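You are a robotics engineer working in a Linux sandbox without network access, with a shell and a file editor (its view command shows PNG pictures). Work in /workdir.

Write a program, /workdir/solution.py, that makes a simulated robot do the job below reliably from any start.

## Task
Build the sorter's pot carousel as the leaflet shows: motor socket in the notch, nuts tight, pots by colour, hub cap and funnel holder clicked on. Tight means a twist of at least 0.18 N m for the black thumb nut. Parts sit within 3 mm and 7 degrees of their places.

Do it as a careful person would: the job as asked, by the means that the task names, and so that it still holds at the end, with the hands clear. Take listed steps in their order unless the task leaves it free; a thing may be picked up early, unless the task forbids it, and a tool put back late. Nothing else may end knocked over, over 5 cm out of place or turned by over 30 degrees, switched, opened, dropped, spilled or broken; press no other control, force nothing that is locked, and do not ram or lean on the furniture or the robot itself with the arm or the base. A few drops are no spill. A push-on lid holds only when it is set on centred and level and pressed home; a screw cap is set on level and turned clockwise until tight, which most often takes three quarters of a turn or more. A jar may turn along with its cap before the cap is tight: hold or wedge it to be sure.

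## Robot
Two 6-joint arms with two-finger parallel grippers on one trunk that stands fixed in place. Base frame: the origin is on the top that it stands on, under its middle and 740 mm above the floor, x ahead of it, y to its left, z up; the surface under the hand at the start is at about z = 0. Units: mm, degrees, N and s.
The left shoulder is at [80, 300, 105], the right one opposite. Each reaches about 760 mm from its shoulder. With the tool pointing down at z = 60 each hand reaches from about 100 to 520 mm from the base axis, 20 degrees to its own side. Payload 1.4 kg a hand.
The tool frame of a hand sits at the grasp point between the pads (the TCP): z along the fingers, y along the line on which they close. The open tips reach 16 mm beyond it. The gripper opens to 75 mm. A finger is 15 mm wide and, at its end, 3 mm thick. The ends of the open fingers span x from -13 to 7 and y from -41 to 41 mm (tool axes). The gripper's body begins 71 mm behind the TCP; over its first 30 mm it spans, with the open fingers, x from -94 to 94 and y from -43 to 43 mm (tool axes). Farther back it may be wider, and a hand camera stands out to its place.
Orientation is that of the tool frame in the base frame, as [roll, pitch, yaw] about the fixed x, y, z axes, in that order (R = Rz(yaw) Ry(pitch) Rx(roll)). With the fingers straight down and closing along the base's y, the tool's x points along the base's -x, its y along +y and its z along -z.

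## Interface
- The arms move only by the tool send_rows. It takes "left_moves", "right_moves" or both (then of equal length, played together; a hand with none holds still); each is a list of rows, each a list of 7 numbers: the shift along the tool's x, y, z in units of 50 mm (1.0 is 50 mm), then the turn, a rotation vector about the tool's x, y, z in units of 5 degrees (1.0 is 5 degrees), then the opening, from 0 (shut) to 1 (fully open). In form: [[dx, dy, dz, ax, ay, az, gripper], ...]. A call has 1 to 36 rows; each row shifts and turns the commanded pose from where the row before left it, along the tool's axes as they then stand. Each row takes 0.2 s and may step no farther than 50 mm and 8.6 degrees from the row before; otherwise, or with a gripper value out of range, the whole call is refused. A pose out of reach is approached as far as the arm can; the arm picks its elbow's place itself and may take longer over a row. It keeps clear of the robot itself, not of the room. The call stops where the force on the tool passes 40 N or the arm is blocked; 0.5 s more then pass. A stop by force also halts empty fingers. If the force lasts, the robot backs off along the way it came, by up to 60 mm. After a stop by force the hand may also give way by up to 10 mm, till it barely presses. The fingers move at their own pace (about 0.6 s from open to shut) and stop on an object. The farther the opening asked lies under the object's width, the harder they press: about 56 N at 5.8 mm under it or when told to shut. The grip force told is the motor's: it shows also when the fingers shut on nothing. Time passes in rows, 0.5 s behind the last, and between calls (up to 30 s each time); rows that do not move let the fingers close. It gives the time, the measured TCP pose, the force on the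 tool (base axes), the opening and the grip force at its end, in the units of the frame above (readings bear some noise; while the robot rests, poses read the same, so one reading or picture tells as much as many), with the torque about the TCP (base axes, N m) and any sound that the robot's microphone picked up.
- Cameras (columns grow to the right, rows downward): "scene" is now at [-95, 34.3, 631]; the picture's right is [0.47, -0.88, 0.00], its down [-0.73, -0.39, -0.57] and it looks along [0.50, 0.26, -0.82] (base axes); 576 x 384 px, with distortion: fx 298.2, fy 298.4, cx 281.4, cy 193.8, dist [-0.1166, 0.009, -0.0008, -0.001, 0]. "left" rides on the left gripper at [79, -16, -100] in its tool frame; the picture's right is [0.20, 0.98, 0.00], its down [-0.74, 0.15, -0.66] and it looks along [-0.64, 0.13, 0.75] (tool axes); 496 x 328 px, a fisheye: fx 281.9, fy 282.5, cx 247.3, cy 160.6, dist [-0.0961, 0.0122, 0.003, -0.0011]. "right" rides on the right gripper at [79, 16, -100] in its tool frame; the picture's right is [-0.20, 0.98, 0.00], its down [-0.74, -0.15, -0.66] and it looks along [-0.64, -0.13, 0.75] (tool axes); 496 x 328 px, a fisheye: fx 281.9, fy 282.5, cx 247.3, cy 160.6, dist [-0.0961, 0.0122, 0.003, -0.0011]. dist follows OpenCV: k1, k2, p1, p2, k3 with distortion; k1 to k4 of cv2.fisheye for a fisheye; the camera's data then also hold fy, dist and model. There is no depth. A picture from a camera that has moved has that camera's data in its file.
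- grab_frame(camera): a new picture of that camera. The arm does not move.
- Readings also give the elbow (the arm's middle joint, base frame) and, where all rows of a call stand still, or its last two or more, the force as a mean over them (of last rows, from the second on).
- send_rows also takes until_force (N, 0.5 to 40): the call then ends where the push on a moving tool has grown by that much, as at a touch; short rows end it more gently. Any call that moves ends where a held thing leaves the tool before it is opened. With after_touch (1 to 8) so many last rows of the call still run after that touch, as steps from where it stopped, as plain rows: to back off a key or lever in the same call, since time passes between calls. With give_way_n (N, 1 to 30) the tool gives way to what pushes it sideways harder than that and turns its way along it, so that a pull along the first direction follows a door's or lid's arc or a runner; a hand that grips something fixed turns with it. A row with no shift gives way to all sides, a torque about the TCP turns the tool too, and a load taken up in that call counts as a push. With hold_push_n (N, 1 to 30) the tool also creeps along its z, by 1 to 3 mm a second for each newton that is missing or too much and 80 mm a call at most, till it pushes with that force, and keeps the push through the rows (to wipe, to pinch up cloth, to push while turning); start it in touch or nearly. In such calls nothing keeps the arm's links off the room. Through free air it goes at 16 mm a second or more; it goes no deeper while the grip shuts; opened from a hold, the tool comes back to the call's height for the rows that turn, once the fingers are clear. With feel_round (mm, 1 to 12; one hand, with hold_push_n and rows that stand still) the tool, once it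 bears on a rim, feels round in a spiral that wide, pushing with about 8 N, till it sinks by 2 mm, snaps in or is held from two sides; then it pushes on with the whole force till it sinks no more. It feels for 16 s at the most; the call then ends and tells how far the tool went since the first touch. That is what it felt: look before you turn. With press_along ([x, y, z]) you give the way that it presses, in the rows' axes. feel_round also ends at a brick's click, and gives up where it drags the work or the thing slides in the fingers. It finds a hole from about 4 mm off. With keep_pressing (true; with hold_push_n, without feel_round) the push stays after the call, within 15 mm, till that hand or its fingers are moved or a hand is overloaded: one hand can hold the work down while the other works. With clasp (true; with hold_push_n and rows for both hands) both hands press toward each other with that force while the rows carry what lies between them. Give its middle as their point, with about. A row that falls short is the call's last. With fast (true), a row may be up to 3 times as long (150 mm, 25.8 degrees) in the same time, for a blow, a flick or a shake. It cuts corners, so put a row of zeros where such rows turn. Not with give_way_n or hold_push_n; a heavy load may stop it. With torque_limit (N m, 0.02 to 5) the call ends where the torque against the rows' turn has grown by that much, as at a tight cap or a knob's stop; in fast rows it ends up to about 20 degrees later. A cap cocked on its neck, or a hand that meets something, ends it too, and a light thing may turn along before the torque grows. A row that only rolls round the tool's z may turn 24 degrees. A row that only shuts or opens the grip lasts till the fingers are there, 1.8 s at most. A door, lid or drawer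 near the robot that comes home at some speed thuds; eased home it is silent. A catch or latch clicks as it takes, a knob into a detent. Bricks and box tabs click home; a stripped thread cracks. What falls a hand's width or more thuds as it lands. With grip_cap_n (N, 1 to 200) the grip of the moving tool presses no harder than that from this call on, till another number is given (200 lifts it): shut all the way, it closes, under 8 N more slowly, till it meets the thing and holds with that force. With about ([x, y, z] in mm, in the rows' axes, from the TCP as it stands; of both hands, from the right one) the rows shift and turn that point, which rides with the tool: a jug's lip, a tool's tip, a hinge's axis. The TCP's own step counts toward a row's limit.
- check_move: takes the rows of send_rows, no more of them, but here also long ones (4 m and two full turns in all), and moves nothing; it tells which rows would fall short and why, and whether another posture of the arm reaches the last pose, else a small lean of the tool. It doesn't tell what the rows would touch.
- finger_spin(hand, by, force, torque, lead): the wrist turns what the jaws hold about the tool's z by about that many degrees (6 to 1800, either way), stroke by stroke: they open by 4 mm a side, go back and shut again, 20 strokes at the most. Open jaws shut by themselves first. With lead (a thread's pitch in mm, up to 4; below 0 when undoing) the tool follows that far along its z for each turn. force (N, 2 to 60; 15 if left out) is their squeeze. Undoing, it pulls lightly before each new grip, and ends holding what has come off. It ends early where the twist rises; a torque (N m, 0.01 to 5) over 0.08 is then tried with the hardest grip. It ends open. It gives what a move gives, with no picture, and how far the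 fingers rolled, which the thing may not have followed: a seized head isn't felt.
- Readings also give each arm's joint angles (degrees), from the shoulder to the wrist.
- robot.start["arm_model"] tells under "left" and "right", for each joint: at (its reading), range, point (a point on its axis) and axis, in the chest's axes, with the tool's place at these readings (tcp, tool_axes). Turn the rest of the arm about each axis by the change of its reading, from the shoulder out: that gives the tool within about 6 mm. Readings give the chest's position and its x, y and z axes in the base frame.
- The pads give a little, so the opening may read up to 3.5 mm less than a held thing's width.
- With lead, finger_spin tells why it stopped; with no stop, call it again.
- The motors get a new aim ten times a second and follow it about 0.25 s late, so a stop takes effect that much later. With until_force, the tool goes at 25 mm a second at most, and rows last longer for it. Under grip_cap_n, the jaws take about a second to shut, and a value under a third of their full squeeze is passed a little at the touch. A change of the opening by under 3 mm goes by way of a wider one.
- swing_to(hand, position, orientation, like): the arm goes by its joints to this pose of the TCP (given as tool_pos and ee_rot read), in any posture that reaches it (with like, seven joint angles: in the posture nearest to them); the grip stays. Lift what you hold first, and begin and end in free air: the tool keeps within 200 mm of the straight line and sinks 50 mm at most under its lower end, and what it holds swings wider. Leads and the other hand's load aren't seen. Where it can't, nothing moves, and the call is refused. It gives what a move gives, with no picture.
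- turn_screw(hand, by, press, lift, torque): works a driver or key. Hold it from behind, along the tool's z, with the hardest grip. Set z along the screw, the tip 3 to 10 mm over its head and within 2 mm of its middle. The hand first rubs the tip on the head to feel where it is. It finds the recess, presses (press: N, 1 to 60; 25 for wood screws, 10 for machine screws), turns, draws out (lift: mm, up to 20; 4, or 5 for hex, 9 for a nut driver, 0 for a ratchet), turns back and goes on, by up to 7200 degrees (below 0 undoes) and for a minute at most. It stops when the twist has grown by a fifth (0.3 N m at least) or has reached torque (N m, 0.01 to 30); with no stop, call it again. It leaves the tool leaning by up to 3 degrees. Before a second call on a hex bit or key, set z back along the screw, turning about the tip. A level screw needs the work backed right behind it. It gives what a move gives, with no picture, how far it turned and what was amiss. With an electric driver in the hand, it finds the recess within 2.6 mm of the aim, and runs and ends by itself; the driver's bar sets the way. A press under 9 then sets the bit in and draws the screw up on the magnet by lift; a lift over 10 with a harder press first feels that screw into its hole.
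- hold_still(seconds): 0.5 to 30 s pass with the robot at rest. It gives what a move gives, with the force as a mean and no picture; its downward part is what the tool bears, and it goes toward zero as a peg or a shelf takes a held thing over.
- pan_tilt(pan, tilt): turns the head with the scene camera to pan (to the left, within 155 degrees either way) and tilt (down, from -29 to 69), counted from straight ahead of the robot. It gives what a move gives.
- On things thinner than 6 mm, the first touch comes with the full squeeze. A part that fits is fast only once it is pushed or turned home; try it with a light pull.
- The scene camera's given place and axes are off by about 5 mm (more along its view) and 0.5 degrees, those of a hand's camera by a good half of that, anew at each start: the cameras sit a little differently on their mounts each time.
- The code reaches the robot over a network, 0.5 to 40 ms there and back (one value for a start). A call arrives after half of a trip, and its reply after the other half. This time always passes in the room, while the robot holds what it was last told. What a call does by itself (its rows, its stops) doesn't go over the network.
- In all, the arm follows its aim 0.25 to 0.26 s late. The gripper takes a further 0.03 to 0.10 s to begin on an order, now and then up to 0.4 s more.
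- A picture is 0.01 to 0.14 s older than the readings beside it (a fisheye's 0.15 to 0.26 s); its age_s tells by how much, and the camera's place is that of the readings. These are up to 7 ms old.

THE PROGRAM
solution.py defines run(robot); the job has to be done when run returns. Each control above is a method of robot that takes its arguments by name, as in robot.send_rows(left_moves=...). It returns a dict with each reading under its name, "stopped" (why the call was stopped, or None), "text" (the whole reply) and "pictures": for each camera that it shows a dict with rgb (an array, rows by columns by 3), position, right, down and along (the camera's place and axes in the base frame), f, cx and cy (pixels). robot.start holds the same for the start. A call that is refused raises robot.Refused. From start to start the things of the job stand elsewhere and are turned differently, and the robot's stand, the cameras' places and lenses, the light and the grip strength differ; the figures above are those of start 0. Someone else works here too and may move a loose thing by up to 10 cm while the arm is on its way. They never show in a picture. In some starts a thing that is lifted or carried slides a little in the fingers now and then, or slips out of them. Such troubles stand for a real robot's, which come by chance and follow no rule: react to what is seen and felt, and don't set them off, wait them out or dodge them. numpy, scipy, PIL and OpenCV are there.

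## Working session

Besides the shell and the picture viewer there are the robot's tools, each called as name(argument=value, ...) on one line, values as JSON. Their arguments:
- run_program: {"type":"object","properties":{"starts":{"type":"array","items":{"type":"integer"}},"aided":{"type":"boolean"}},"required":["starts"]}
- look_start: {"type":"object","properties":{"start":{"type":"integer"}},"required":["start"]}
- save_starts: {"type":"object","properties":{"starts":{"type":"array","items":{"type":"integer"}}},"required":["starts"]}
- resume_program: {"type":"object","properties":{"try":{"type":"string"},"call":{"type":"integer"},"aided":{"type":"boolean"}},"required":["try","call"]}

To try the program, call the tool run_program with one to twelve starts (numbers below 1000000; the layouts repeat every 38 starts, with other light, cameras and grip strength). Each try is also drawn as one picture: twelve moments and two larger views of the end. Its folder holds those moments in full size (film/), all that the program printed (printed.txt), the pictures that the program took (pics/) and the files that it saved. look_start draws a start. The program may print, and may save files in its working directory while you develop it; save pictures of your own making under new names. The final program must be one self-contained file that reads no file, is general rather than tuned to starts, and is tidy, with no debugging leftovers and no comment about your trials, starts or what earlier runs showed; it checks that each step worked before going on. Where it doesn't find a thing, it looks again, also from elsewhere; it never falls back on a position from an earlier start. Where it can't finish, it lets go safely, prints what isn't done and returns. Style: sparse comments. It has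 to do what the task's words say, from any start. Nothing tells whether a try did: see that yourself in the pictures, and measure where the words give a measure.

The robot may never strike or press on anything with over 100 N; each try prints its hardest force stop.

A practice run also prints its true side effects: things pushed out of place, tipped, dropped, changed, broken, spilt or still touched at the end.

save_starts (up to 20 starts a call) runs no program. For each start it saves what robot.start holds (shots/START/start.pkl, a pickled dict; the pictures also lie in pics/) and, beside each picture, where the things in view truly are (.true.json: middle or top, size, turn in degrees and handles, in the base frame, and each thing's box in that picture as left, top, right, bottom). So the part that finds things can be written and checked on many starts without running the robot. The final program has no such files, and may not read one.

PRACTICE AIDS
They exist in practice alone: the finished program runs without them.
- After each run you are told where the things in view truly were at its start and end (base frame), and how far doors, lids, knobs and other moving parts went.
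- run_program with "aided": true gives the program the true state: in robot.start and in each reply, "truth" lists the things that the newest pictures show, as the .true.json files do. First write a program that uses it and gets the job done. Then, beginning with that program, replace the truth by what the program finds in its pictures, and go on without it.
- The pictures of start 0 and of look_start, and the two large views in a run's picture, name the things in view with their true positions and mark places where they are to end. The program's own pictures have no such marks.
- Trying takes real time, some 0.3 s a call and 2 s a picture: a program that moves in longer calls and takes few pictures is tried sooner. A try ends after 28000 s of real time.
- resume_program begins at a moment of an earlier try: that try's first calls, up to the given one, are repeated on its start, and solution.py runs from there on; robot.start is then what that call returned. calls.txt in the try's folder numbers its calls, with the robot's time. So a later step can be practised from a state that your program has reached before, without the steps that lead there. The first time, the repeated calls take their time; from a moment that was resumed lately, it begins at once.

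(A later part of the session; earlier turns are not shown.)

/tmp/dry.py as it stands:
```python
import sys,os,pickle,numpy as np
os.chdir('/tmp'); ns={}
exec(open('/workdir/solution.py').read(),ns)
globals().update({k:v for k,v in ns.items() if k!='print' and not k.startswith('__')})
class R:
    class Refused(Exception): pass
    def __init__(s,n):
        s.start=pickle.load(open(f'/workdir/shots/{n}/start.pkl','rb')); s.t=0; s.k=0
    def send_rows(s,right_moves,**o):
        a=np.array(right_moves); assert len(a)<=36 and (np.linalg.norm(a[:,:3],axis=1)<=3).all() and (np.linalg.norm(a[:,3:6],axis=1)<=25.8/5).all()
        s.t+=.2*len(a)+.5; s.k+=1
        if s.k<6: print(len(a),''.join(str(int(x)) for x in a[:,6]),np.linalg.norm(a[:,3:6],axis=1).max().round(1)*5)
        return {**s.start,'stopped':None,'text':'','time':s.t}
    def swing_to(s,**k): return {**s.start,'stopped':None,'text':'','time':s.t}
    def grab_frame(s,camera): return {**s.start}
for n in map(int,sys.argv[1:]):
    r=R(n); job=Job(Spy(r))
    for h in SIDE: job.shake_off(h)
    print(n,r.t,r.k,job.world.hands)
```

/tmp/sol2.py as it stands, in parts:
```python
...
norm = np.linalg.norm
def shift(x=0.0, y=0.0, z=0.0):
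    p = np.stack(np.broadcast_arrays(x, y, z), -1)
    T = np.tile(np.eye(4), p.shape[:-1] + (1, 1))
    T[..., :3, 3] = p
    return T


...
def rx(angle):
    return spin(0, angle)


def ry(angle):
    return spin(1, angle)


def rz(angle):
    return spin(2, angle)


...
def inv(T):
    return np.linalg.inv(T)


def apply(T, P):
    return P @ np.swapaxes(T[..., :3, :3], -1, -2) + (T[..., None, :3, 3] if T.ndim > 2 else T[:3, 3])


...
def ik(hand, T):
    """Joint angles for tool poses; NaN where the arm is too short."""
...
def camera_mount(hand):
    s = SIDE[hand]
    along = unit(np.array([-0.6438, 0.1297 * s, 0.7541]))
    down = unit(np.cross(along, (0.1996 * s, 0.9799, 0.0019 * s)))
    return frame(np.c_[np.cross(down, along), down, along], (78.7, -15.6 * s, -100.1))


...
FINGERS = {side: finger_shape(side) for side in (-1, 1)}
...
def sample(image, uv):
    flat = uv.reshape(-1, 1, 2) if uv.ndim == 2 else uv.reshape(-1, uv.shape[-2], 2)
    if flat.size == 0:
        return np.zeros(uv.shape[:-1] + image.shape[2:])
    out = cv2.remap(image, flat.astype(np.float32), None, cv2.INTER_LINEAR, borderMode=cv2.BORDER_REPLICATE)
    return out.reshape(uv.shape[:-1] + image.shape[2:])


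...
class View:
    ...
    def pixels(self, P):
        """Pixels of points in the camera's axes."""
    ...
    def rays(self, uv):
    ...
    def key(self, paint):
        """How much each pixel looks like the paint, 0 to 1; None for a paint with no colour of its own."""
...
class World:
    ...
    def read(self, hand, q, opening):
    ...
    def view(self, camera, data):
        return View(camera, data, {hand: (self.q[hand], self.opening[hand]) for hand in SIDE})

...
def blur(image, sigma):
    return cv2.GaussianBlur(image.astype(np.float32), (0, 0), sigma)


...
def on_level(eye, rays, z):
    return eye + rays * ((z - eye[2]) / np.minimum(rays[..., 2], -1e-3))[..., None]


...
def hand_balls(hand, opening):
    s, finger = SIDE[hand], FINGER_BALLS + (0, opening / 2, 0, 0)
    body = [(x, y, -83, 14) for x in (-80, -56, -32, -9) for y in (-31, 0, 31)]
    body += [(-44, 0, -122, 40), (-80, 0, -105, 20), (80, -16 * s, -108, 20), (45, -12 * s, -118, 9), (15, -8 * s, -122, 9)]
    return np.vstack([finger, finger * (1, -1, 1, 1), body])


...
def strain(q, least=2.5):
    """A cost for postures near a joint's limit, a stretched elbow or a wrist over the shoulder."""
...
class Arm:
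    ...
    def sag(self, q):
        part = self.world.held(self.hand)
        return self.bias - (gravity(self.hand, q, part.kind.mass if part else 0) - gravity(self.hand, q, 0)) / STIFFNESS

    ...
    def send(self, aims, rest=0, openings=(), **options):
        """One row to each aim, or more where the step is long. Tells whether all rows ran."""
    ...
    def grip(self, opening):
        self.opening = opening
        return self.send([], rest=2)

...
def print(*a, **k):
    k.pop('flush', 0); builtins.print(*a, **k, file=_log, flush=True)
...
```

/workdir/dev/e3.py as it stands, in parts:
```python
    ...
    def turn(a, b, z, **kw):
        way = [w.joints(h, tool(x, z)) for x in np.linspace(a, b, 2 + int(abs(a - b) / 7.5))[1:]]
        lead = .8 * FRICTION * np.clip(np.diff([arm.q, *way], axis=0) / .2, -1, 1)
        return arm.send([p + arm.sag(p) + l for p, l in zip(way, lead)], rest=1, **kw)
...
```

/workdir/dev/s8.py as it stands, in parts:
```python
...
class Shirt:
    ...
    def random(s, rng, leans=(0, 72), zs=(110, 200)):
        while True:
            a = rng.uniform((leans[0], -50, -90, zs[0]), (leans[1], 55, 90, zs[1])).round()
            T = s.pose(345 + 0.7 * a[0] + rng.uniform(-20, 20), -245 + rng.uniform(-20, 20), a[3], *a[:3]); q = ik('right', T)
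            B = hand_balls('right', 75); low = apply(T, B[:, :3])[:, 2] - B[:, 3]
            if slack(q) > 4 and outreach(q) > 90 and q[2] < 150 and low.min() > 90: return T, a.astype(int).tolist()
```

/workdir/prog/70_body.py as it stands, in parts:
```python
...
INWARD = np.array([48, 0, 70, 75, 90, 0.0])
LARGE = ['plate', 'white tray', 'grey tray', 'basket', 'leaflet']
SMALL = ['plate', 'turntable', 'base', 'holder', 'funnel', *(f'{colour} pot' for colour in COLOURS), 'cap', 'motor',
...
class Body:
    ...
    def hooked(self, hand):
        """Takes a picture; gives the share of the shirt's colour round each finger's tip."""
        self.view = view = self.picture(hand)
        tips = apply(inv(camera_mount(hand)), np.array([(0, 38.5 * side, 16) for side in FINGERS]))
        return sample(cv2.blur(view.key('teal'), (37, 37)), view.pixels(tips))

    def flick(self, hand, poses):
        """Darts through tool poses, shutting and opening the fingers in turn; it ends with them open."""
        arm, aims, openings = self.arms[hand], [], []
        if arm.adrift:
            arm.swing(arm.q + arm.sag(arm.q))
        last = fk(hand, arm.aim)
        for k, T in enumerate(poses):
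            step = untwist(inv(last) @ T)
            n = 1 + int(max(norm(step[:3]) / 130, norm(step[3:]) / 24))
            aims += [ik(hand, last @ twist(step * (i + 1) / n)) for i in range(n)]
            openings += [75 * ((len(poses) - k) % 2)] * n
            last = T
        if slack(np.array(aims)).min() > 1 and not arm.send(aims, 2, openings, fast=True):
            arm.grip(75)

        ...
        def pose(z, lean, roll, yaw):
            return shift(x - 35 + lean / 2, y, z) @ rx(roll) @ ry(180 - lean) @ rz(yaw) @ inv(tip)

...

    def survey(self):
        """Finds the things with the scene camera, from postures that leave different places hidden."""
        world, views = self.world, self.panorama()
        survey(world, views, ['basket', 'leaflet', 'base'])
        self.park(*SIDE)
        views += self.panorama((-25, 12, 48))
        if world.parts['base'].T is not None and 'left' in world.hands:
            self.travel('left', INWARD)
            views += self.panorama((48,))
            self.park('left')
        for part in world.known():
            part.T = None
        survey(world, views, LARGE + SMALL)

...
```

```bash
cd /workdir && cat prog/50_plan.py; cat dev/hooks.py
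```

```text
# ---------------------------------------------------------------- clearance and paths

def finger_balls():
    rows = np.array([(-72, 3, -85, 3, 27), (-38, 7, -54.5, 2.7, 18), (-11, 7, -30, 1, 7), (4, 7, -16, 0, 4.3), (16, 7, -7, 0, 3)])
    balls = []
    for z in (14.5, 10, 4, -3, -11, -20, -30, -42, -55, -67):
        front, back, inner, outer = (np.interp(z, rows[:, 0], rows[:, k]) for k in range(1, 5))
        r = (outer - inner) / 2
        balls += [(x, inner + r, z, r) for x in np.linspace(back + r, front - r, 3 if z > 12 else 4 if z > 0 else 5)]
    return np.array(balls + [(-80, 13, -62, 11)])


def solid_balls(solids):
    balls = []
    for *centre, hx, hy, hz, corner in solids:
        r = min(hx, hy, hz, 8)
        axes = [np.linspace(r - h, h - r, 1 + int(np.ceil(2 * (h - r) / 13))) for h in (hx, hy, hz)]
        P = np.stack(np.meshgrid(*axes), -1).reshape(-1, 3)
        if corner:
            P[:, :2] *= np.minimum(1, (hx - r) / (norm(P[:, :2], axis=1, keepdims=True) + 1e-9))
        balls.append(np.c_[P + centre, np.full(len(P), r)])
    return np.vstack(balls)


FINGER_BALLS = finger_balls()
LINK_BALLS = {4: [(0, 0, 0, 46), (-35, 0, 0, 42), (30, 0, 0, 38)], 3: [(0, 0, 0, 48)],
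              2: [(0, 0, 0, 52), (-45, 0, 45, 48), (-60, 0, 110, 38), (-60, 0, 175, 38)],
              1: [(0, 0, z, 42) for z in (70, 130, 195)]}
UPPER_ARM = [0, 0, 132, 32, 40, 150, 20]
TYPICAL = np.array([0, 20, 95, 55, 90, 0.0])
PARKED = np.array([-40, -25, 85, 80, 90, 0.0])


def fixed_solids(hand, berth):
    """The mast, the arms' feet and the wall; the robot gives its own parts a wide berth."""
    y = 300 * SIDE[hand]
    return [drum(54 + berth, 0, 800, -20, 0), drum(68 + berth, 0, 50, -20, 0), box(700, 800, -2000, 2000, 0, 900),
            drum(47 + berth / 2, 0, 150, 60, y), box(22, 98, y - 102, y + 102, 0, 8 + berth / 2),
            drum(62 + berth, 0, 150, 60, -y), box(12 - berth, 108 + berth, -y - 112 - berth, -y + 112 + berth, 0, 18 + berth)]


def hand_balls(hand, opening):
    s, finger = SIDE[hand], FINGER_BALLS + (0, opening / 2, 0, 0)
    body = [(x, y, -83, 14) for x in (-80, -56, -32, -9) for y in (-31, 0, 31)]
    body += [(-44, 0, -122, 40), (-80, 0, -105, 20), (80, -16 * s, -108, 20), (45, -12 * s, -118, 9), (15, -8 * s, -122, 9)]
    return np.vstack([finger, finger * (1, -1, 1, 1), body])


def arm_balls(frames):
    balls = [(apply(frames[k], np.array(b, float)[:, :3]), np.array(b)[:, 3]) for k, b in LINK_BALLS.items()]
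    return np.concatenate([b[0] for b in balls], -2), np.concatenate([b[1] for b in balls])


def box_distance(Q, solids):
    """Signed distance of points, given from the solids' middles in their axes."""
    corner = solids[..., 6]
    x, y, z = (np.abs(Q[..., k]) - solids[..., 3 + k] for k in range(3))
    x, y = x + corner, y + corner
    flat = np.sqrt(np.maximum(x, 0) ** 2 + np.maximum(y, 0) ** 2) + np.minimum(np.maximum(x, y), 0) - corner
    return np.sqrt(np.maximum(flat, 0) ** 2 + np.maximum(z, 0) ** 2) + np.minimum(np.maximum(flat, z), 0)


class Room:
    """What one arm has to keep clear of, as things stand now or once the other arm is parked."""

    def __init__(self, world, hand, without=(), parked=False):
        self.world, self.hand, self.root = world, hand, world.root(hand)
        self.offset = world.true_joints(hand, TYPICAL) - TYPICAL
        things = [(np.eye(4), np.array(fixed_solids(hand, world.berth), float))]
        self.fixed = len(things[0][1])
        things += [(world.pose(p), p.kind.solids) for p in world.known() if p not in without and p.parent != hand]
        self.solids = np.vstack([s for _, s in things]).astype(np.float32)
        self.back = np.array([inv(T @ shift(*s[:3])) for T, solids in things for s in solids], np.float32)
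        other = OTHER[hand]
        frames = world.root(other) @ np.array(chain(other, PARKED if parked and other in world.hands else world.true_joints(other)))
        P, r = arm_balls(frames)
        grip = np.array([(-10, 0, -10, 45), (-35, 0, -70, 75), (70, 0, -108, 38)], float)
        self.other = np.vstack([np.c_[P, r], np.c_[apply(frames[6], grip[:, :3]), grip[:, 3]]])

    def joints(self, T):
        return ik(self.hand, inv(self.root) @ T) - self.offset

    def tool(self, q):
        return self.root @ fk(self.hand, q + self.offset)

    def distance(self, P, among=slice(None), within=60):
        """Distance of points P[group, point] to the nearest solid, where that lies within so many mm."""
        P, back, solids = P.astype(np.float32), self.back[among], self.solids[among]
        middle = P.mean(1)
        near = box_distance(np.einsum('mij,nj->nmi', back[:, :3, :3], middle) + back[:, :3, 3], solids)
        i, m = np.nonzero(near < norm(P - middle[:, None], axis=2).max(1)[:, None] + within)
        out = np.full(P.shape[:2], 200, np.float32)
        if len(i):
            d = box_distance(apply(back[m], P[i]), solids[m, None])
            starts = np.flatnonzero(np.diff(i, prepend=-1))
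            out[i[starts]] = np.minimum.reduceat(d, starts)
        return out

    def clearance(self, q, opening, load=None, floor=0.0):
        """The least gaps, at these joint angles, of the finger tips and of all else; load is balls in the tool's axes."""
        frames = [self.root @ T for T in chain(self.hand, np.atleast_2d(q) + self.offset)]
        balls = hand_balls(self.hand, opening)
        tips = balls[:, 2] > 0
        if load is not None:
            balls, tips = np.vstack([balls, load]), np.r_[tips, np.ones(len(load), bool)]
        P = apply(frames[6], balls[:, :3])
        own = box_distance(apply(inv(frames[1]), P) - UPPER_ARM[:3], np.array(UPPER_ARM)) - 8
        gap = np.minimum(np.minimum(self.distance(P), P[..., 2] - floor), own) - balls[:, 3]
        A, r = arm_balls(frames)
        arm = np.minimum(self.distance(A, slice(self.fixed, None), 80), A[..., 2]) - r
        arm[:, :-3] = np.minimum(arm[:, :-3], self.distance(A[:, :-3], slice(self.fixed), 80) - r[:-3])
        A, r = np.concatenate([A, P[:, ::3]], 1), np.r_[r, balls[::3, 3] + 10]
        other = (norm(A[:, :, None] - self.other[:, :3], axis=3) - self.other[:, 3]).min(2) - r - 15 - self.world.berth
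        return gap[:, tips].min(1), np.min([gap[:, ~tips].min(1), arm.min(1), other.min(1)], 0)

    def path(self, start, goal, opening, load, margin):
        """Joint waypoints that keep a margin, which shrinks near the two ends to what these have."""
        ends = np.array([start, goal])
        tips, gaps = self.tool(ends)[:, :3, 3], np.min(self.clearance(ends, opening, load), 0) - 1.5
        rng = np.random.default_rng(0)

        def free(a, b):
            q = a + (b - a) * np.linspace(0, 1, 2 + int(np.abs((b - a) * (1, 1, 1, 0.6, 0.5, 0.4)).max() / 1.5))[:, None]
            if outreach(q).min() < min(70, outreach(ends).min() - 3) or q[:, 2].min() < min(36, ends[:, 2].min()) - 1:
                return False
            for part in (q[2::5], q):
                if len(part):
                    away = norm(self.tool(part)[:, None, :3, 3] - tips, axis=2)
                    need = np.minimum((gaps + margin / 100 * np.maximum(away - 330 / margin, 0)).min(1), margin)
                    floor = np.clip(0.4 * away.min(1, keepdims=True) - 20, 0, 2 * margin)
                    if np.any(np.min(self.clearance(part, opening, load, floor), 0) < need):
                        return False
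            return True

        def lifted(q):
            if rng.random() < 0.5:
                back = shift(0, 0, rng.uniform(20, 110)) @ self.tool(q) @ shift(0, 0, -rng.uniform(0, 50))
                if slack(self.joints(back)) > 2:
                    return self.joints(back)
            step = rng.uniform((-8, -35, -30, -25, -12, -20), (8, 3, 15, 25, 12, 20)) * rng.uniform(0.2, 1.5)
            return np.clip(q + step, LOW + 3, HIGH - 3)

        if gaps[1] < -4:
            return None
        if free(start, goal):
            return [goal]
        trees = [[[start]], [[goal]]]
        for k in range(500):
            mine, theirs = trees[k % 2], trees[1 - k % 2]
            branch = mine[rng.integers(len(mine)) if k > 40 and k % 5 else 0]
            q = lifted(branch[-1])
            if k > 60 and k % 3 == 0:
                q = q + (theirs[0][0] - q) * rng.uniform(0, 1, 6) * (1, 0, 0, 0, 1, 1)
            if free(branch[-1], q):
                mine.append(branch + [q])
                for twig in sorted(theirs, key=lambda t: norm(t[-1] - q))[:3]:
                    if free(q, twig[-1]):
                        way = (mine[-1] + twig[::-1])[::-1 if k % 2 else 1]
                        for i in range(len(way) - 2, 0, -1):
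                            if free(way[i - 1], way[i + 1]):
                                del way[i]
                        return way[1:]
        return None


def strain(q, least=2.5):
    """A cost for postures near a joint's limit, a stretched elbow or a wrist over the shoulder."""
    ease = np.minimum(q - LOW, HIGH - q)
    cost = (np.maximum(9 - ease, 0) ** 2).sum(-1) / 20 + np.maximum(48 - q[..., 2], 0) ** 2 / 90
    cost = cost + (np.maximum(np.abs(q[..., 4] - 90) - 20, 0) / 25) ** 2 + (q[..., 5] / 200) ** 2 + (q[..., 0] / 200) ** 2
    cost = cost + (np.maximum(100 - outreach(q), 0) / 30) ** 2
    return np.where((slack(q) > least) & (np.abs(q[..., 4] - 90) < 72) & (outreach(q) > 50) & (q[..., 2] > 28 + least), cost, np.inf)


def squeeze(tips, rest):
    """A cost for narrow gaps at the finger tips and elsewhere."""
    cost = np.maximum(4 - tips, 0) ** 2 / 12 + np.maximum(14 - rest, 0) ** 2 / 40
    return np.where((tips > 0.2) & (rest > 1.5), cost, np.inf)


# ---------------------------------------------------------------- grasps and their sequence

SEATS = {'motor': shift(0, 0, 21), 'plate': shift(0, 0, 61), 'first nut': shift(50, 0, 67), 'second nut': shift(-50, 0, 67),
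         'turntable': shift(0, 0, 87), 'cap': shift(0, 0, 109),
         **{f'{c} pot': rz(a) @ shift(59, 0, 91) for c, a in COLOURS.items()},
         'holder': shift(112, 0, 171), 'funnel': shift(59, 0, 145.4)}
GATES = {'motor': [13.4], 'plate': [57, 26, 12.4], 'nut': [6.5], 'turntable': [20], 'cap': [9], 'pot': [8.7],
         'holder': [15.3], 'funnel': [32]}
SPREAD, LIFT = 16, 22


class Grasps:
    """All grasps of a part; those that its symmetry makes alike share a family."""

    def __init__(self, part, grips=None):
        grips, period = grips or part.kind.grips, 360 // (part.kind.turns or 24)
        rows = [(grip, azimuth, lean) for grip in grips for azimuth in grip.azimuths for lean in grip.leans]
        self.grip, self.lean = [row[0] for row in rows], np.array([row[2] for row in rows], float)
        self.pose = np.array([grip.pose(azimuth, lean) for grip, azimuth, lean in rows])
        self.cost = np.minimum(np.abs(self.lean) / 24, 2) ** 2 + np.array([grip.cost for grip in self.grip])
        keys = [(grips.index(grip), azimuth % period, lean) for grip, azimuth, lean in rows]
        self.family = np.unique(keys, axis=0, return_inverse=True)[1].ravel()
        self.opening = np.array([min(grip.width + SPREAD, 75) for grip in self.grip])

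    def costs(self, room, T, rise, check=True):
        """The cost of each grasp with the part at T, and at rise mm over it."""
        tool = T[..., None, :, :] @ self.pose
        q = [room.joints(P) for P in (tool, shift(0, 0, rise) @ tool, tool @ shift(0, 0, -22))]
        cost = strain(q[0]) + 0.3 * strain(q[1]) + 0.1 * strain(q[2]) + self.cost
        cost = np.where(tool[..., 2, 2] < -0.2, cost, np.inf)
        for k in range(3 if check else 0):
            for opening in np.unique(self.opening):
                ok = np.isfinite(cost) & (self.opening == opening)
                if ok.any():
                    cost[ok] += squeeze(*room.clearance(q[k][ok], opening)) * (1 if k == 0 else 0.3)
        return cost

    def hidden(self, room, T):
        """Whether something stands between the camera and the part at T, as the hand closes in on it."""
        eyes = (T @ self.pose @ shift(0, 0, -10) @ camera_mount(room.hand))[:, None, :3, 3]
        points = apply(T, np.array([grip.point for grip in self.grip]))[:, None]
        return room.distance(points + (eyes - points) * np.linspace(0.2, 0.9, 14)[:, None], within=5).min(1) < 3

    def best(self, cost):
        """The least cost in each family."""
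        order = np.argsort(self.family, kind='stable')
        return np.minimum.reduceat(cost[..., order], np.flatnonzero(np.diff(self.family[order], prepend=-1)), -1)


def staging(world, room, part):
    """Poses to put a part down in on its way, the poses that it then rests in, and what each costs."""
    kind, ys = part.kind, [world.pose(p)[1, 3] for p in world.known() if 'tray' in p.name or p.name == 'base']
    walls = (room.solids[:, 5] != 2) | (room.solids[:, 3] < 100)
    grid = np.mgrid[110:471:10, min(ys) - 120:max(ys) + 120:10].reshape(2, -1).T
    gap = room.distance(np.c_[grid, np.full(len(grid), 8.0)][:, None], walls, 150)[:, 0]
    spots, poses = [], []
    for k in np.argsort(np.abs(grid[:, 1]) / 15 - np.minimum(gap, kind.shape.radius + 25)):
        if gap[k] > kind.shape.points[:, 1].max() + 8 and len(spots) < 22 and all(norm(grid[k] - s) > 50 for s in spots):
            spots.append(grid[k])
    for p in spots:
        for yaw in range(0, 360 // (kind.turns or 24), 15):
            T = resting(kind.shape, shift(*p, 0) @ rz(yaw) @ shift(*-kind.shape.middle), floor_at(world, p)[0])
            poses.append((T, T, 3.0 if part.name == 'funnel' else 0.0))
        if part.name == 'funnel' and tilt(world.pose(part)) > 30:
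            for yaw in range(0, 360, 20):
                lying, tipped = (resting(kind.shape, shift(*p, 0) @ rz(yaw) @ ry(a) @ shift(0, 0, -23), floor_at(world, p)[0])
                                 for a in (73.3, 100))
                poses += [(lying, lying, 1.0), (tipped, lying, 4.0)]
    if not poses:
        raise Trouble(f'there is no room to put the {part.name} down')
    put, get, extra = (np.array(column) for column in zip(*poses))
    balls = solid_balls(kind.solids)
    gap = (room.distance(apply(put, balls[:, :3]), walls) - balls[:, 3]).min(1)
    return put, get, np.where(gap > 5, extra + np.maximum(20 - gap, 0) / 8, np.inf)


def next_leg(world, part, goal, barred, toll):
    """The hand, the grasp and the pose to bring the part to next: the goal, or a stop that is worth the toll."""
    grasps, now, rise = Grasps(part), world.pose(part), GATES[sort_of(part)][0] + 6
    rooms = [Room(world, hand, [part], parked=True) for hand in world.hands]
    pick = np.array([grasps.costs(room, now, LIFT) + 4 * grasps.hidden(room, now) for room in rooms])
    for hand, tool in barred:
        alike = norm((now @ grasps.pose - tool)[:, :3, :3], axis=(1, 2)) < 0.4
        pick[world.hands.index(hand), alike] += 3
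    first = grasps.best(pick)
    last = grasps.best(np.array([grasps.costs(room, goal, rise) for room in rooms]))
    total, stop = first + last, None
    if total.min() > toll:
        put, get, extra = staging(world, rooms[0], part)
        down, up = (np.stack([grasps.best(grasps.costs(room, T, 20, False)) for room in rooms], 1) for T in (put, get))
        checked = set()
        while True:
            one = (up + last).min((1, 2)) + extra + toll
            onward = (down + one[:, None, None]).min(0)
            two = (up + onward).min((1, 2)) + extra + toll
            ways = first + down + np.minimum(one, two)[:, None, None]
            k = int(np.argmin(ways.min((1, 2))))
            if ways[k].min() >= total.min():
                break
            todo = {k}
            if two[k] < one[k]:
                family = np.unravel_index(np.argmin(up[k] + onward), onward.shape)
                todo.add(int(np.argmin(down[:, family[0], family[1]] + one)))
            if todo <= checked:
                total, stop = ways[k], put[k]
                break
            for k in todo - checked:
                down[k], up[k] = ([grasps.best(grasps.costs(room, T[k], 20)) for room in rooms] for T in (put, get))
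            checked |= todo
    if not np.isfinite(total.min()):
        raise Trouble(f'no grasp brings the {part.name} to its place')
    h, family = np.unravel_index(np.argmin(total), total.shape)
    k = int(np.argmin(np.where(grasps.family == family, pick[h], np.inf)))
    return world.hands[h], grasps.grip[k], grasps.pose[k], stop
import traceback, builtins
_log = open('log.txt', 'w')
def print(*a, **k):
    k.pop('flush', 0); builtins.print(*a, **k, file=_log, flush=True)
LIMIT = 2100
class Spy:
    def __init__(s, robot): s.r, s.n, s.start, s.Refused, s.truth, s.last, s.raw, s.t = robot, 0, robot.start, robot.Refused, {}, None, None, 0
    def __getattr__(s, name):
        f = getattr(s.r, name)
        def call(**kw):
            s.n += 1; r = f(**kw); s.last = r; s.t = r.get('time', s.t)
            if s.t > LIMIT: raise TimeoutError('dev time guard')
            extra = [l for l in r['text'].split('\n') if not l.startswith(('left_', 'right_', 'time', 'chest', 'head pan', 'left joints allow', 'right joints allow')) and l.strip()]
            extra = [l for l in extra if not l.startswith('stops so far')]
            if extra and name not in ('grab_frame', 'check_move'): print('   TEXT', s.n, name, ' | '.join(extra)[:200])
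            if name == 'grab_frame': s.truth = true_poses(r.get('truth')); s.raw = r.get('truth')
            return r
        return call
def dump(job):
    w = job.world; nm = lambda p: p if p is None or isinstance(p, str) else ('@' + p.name)
    nodes = lambda d: {k: (n.T, nm(n.parent), n.sure) for k, n in d.items()}
    return dict(x=w.x.copy(), P=w.P.copy(), q=dict(w.q), opening=dict(w.opening), parts=nodes(w.parts), cameras=nodes(w.cameras), feet=nodes(w.feet), hands=list(w.hands),
                arms={h: (a.aim, a.bias, a.opening, a.adrift) for h, a in job.arms.items()}, fv=job.finger_views, n=job.robot.n, done=list(job.done), cam=job.view and job.view.camera)
def undump(w, d, job=None):
    w.x, w.P, w.q, w.opening, w.hands = d['x'].copy(), d['P'].copy(), dict(d['q']), dict(d['opening']), d.get('hands', list(SIDE))
    for g in ('parts', 'cameras', 'feet'):
        for k, (T, p, sure) in d[g].items():
            n = getattr(w, g)[k]; n.T, n.sure = T, sure; n.parent = w.parts[p[1:]] if p and p[0] == '@' else p
    if job:
        for h, v in d['arms'].items(): a = job.arms[h]; a.aim, a.bias, a.opening, a.adrift = v
        job.finger_views = d['fv']; job.robot.n = d['n']; job.done = d['done']
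    return w
def checkpoint(job, tag):
    pickle.dump(dump(job), open(f'ck{job.robot.n}.pkl', 'wb')); print(f'CK {job.robot.n} {tag}  t={job.robot.t:.0f} cpu={time.process_time():.0f} real={time.time() - T0:.0f}')
def _trace(job, *a):
    if a[0] == 'TROUBLE' and not isinstance(a[1], Trouble): print(traceback.format_exc()[-600:])
    print(f'[{job.robot.n}]', *[np.round(x, 2) if isinstance(x, (float, tuple)) else x for x in a], flush=True)
Body.trace, Body.mark, T0 = _trace, checkpoint, time.time()
_look, _find = Body.look, find
LAST = {}
def picture(job, camera):
    data = job.robot.grab_frame(camera=camera)['pictures'][camera]
    pickle.dump(dict(state={**dump(job), 'P': job.world.P.astype(np.float64)}, camera=camera, data=data, truth=job.robot.raw), open(f'v{job.robot.n}.pkl', 'wb'))
    LAST['job'] = job
    return job.world.view(camera, data)
def look(job, hand, *wanted, **k):
    seen = _look(job, hand, *wanted, **k); w = job.world
    print(f'  look {job.robot.n} {hand[0]}', ', '.join(f'{p.name.replace(" ", "")[:6].upper() if p in wanted else p.name.replace(" ", "")[:6]} {s:.2f}' for p, s in seen.items() if s or p in wanted))
    cv2.imwrite(f'o{job.robot.n:03d}.jpg', overlay(w, job.view, 2, str(job.robot.n), [p for p in w.known() if seen.get(p) or p in wanted]))
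    return seen
def find(world, views, part, *a, **k):
    r = _find(world, views, part, *a, **k)
    print('  find', part.name, views[0].camera, r and f'{apply(world.pose(part), part.kind.shape.middle).round()} yaw {heading(world.pose(part)):.0f} tilt {tilt(world.pose(part)):.0f}')
    return r
Body.picture, Body.look = picture, look
_settle = Arm.settle
def settle(arm, way, *a, **k):
    r = _settle(arm, way, *a, **k); m = arm.miss(way[-1])
    if norm(m) > 2: print('  settle miss', m.round(1), (arm.q - way[-1]).round(1))
    return r
Arm.settle = settle
def resume(robot, run, start, n):
    import glob
    f = f'/workdir/runs/{run:03d}_start{start}'
    job = Job(Spy(robot)); d = pickle.load(open((glob.glob(f'{f}/ck{n}.pkl') + glob.glob(f'{f}/v{n}.pkl'))[0], 'rb'))
    undump(job.world, d.get('state', d), job); job.view = type('V', (), dict(camera=d.get('state', d)['cam']))(); return job
```

```bash
cd /workdir && cat > /tmp/e1.py <<'EOF'
s=open('/workdir/prog/70_body.py').read()
a=s.index("    def flick(self, hand, poses):"); b=s.index("    def survey(self):")
new='''    def flicks(self, hand, spot, tip):
        """Ways that swing the hand to and fro about a finger's tip over a spot, with the jaws shut and open in turn."""
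        rng, balls, calm = np.random.default_rng(0), hand_balls(hand, 75), np.array([190, 25, 0, 0.0])
        stops = [calm, calm]
        for _ in range(600):
            legs = [np.linspace(a, b, 2 + int(norm((b - a) * (0.2, 1, 1, 1)) / 23))[1:] for a, b in zip(stops, stops[1:])]
            z, lean, roll, yaw = np.vstack(legs).T
            T = shift(spot[0] - 35 + lean / 2, spot[1], z) @ rx(roll) @ ry(180 - lean) @ rz(yaw) @ shift(*-tip)
            if np.isfinite(strain(ik(hand, T), 4)).all() and (apply(T, balls[:, :3])[..., 2] - balls[:, 3]).min() > 92:
                yield ik(hand, T), [75 * ((len(legs) - k) % 2) for k, leg in enumerate(legs) for _ in leg]
            swing, stray = FLICKS[rng.integers(2)]
            middle, swing = calm + rng.uniform(-1, 1, 4) * stray, rng.choice((-1, 1)) * rng.uniform(0.8, 1.15) * swing
            stops = [calm, middle + swing, middle - swing, middle + swing, calm]

    def shake_off(self, hand):
        """A hand that starts in the basket may have the shirt hooked on a finger: flicks it off where it lies."""
        world, arm, shares = self.world, self.arms[hand], self.hooked(hand)
        cloth = np.argwhere(self.view.key('teal') > 0.5)[::20, ::-1]
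        if shares.max() < 0.08 or 20 * len(cloth) < 0.08 * self.view.open.size:
            return
        camera, home = world.pose(world.cameras[hand]), arm.q
        spot = np.median(on_level(camera[:3, 3], self.view.rays(cloth) @ camera[:3, :3].T, 40), 0)
        for _, (way, openings) in zip(range(30), self.flicks(hand, spot, TIPS[np.argmax(shares)])):
            if arm.adrift:
                arm.swing(arm.q + arm.sag(arm.q))
            if not arm.send(way, 2, openings, fast=True):
                arm.grip(75)
            shares = self.hooked(hand)
            self.trace('hooked', shares, len(way))
            if shares.max() < 0.08 and world.pose(hand)[2, 3] > 150:
                return
        print(f'The shirt stays hooked on the {hand} hand, which is left where it was.')
        arm.swing(home)
        world.hands.remove(hand)

'''
s=s[:a]+new+s[b:]
s=s.replace('''        tips = apply(inv(camera_mount(hand)), np.array([(0, 38.5 * side, 16) for side in FINGERS]))
        return sample(cv2.blur(view.key('teal'), (37, 37)), view.pixels(tips))''','''        return sample(cv2.blur(view.key('teal'), (37, 37)), view.pixels(apply(inv(camera_mount(hand)), TIPS)))''')
s=s.replace('''LARGE = [''','''TIPS = np.array([(0, 38.0, 16), (0, -38.0, 16)])
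FLICKS = np.array([[(0, 0, 0, 80), (30, 15, 20, 0)], [(0, 0, 50, 0), (35, 20, 0, 70)]])
LARGE = [''',1)
open('/workdir/prog/70_body.py','w').write(s)
EOF
python3 /tmp/e1.py; grep -n "FINGERS" prog/*.py | head; sed -i 's/^    def send_rows(s,right_moves,\*\*o):/    def send_rows(s,right_moves,**o):/' /tmp/dry.py; ./mk hooks full; export OMP_NUM_THREADS=1 OPENBLAS_NUM_THREADS=1; python3 /tmp/dry.py 0 9 3 2 23 30 36 | cut -c1-100; head -c 600 /tmp/log.txt
```

```text
prog/20_shapes.py:112:FINGERS = {side: finger_shape(side) for side in (-1, 1)}
prog/40_world.py:173:            shapes += [(FINGERS[s], frames[6] @ shift(0, s * opening / 2, 0)) for s in FINGERS] + [(PALM, frames[6])]
prog/40_world.py:212:        pair = joined([(FINGERS[s], shift(0, s * half, 0)) for s in FINGERS])
2385 solution.py
4 1111 13.5
16 0001111000011111 24.0
24 000011111110000000111111 22.5
26 00001111111100000000111111 24.0
24 000011111110000000111111 21.0
0 141.4 30 ['left']
4 1111 13.5
24 000011111110000000111111 22.5
26 00001111111100000000111111 22.5
26 00001111111100000000111111 24.0
24 000011111110000000111111 21.0
9 142.2 30 ['left']
3 0 0 ['left', 'right']
4 1111 13.5
16 0001111000011111 24.0
24 000011111110000000111111 22.5
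26 00001111111100000000111111 24.0
24 000011111110000000111111 21.0
2 141.4 30 ['left']
4 1111 13.0
16 0001111000011111 24.0
24 000011111110000000111111 22.5
26 00001111111100000000111111 24.0
24 000011111110000000111111 21.0
23 141.4 30 ['left']
4 1111 13.5
16 0001111000011111 24.0
24 000011111110000000111111 22.5
26 00001111111100000000111111 24.0
24 000011111110000000111111 21.0
30 141.4 30 ['left']
4 1111 13.5
16 0001111000011111 24.0
24 000011111110000000111111 22.5
26 00001111111100000000111111 24.0
24 000011111110000000111111 21.0
36 141.4 30 ['left']
[5] hooked [0.87 0.  ] 1
[7] hooked [0.87 0.  ] 14
[9] hooked [0.87 0.  ] 22
[11] hooked [0.87 0.  ] 24
[13] hooked [0.87 0.  ] 22
[15] hooked [0.87 0.  ] 18
[17] hooked [0.87 0.  ] 14
[19] hooked [0.87 0.  ] 26
[21] hooked [0.87 0.  ] 16
[23] hooked [0.87 0.  ] 24
[25] hooked [0.87 0.  ] 22
[27] hooked [0.87 0.  ] 14
[29] hooked [0.87 0.  ] 20
[31] hooked [0.87 0.  ] 14
[33] hooked [0.87 0.  ] 22
[35] hooked [0.87 0.  ] 14
[37] hooked [0.87 0.  ] 24
[39] hooked [0.87 0.  ] 16
[41] hooked [0.87 0.  ] 24
[43] hooked [0.87 0.  ] 24
[45] hooked [0.87 0.  ] 18
[47] hooked [0.87 0.  ] 16
[49] hooke
```

```bash
cd /workdir && python3 tools/names.py | tail -5
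```

```text
unused globals: ['all_truth', 'finger_shape', 'os', 'pot_kind', 'qfine', 'resume', 'sheet', 'sys']
unused methods: []
stored, never read: ['last', 'truth']
unknown attrs: ['MORE', 'SIZE', 'min']
```

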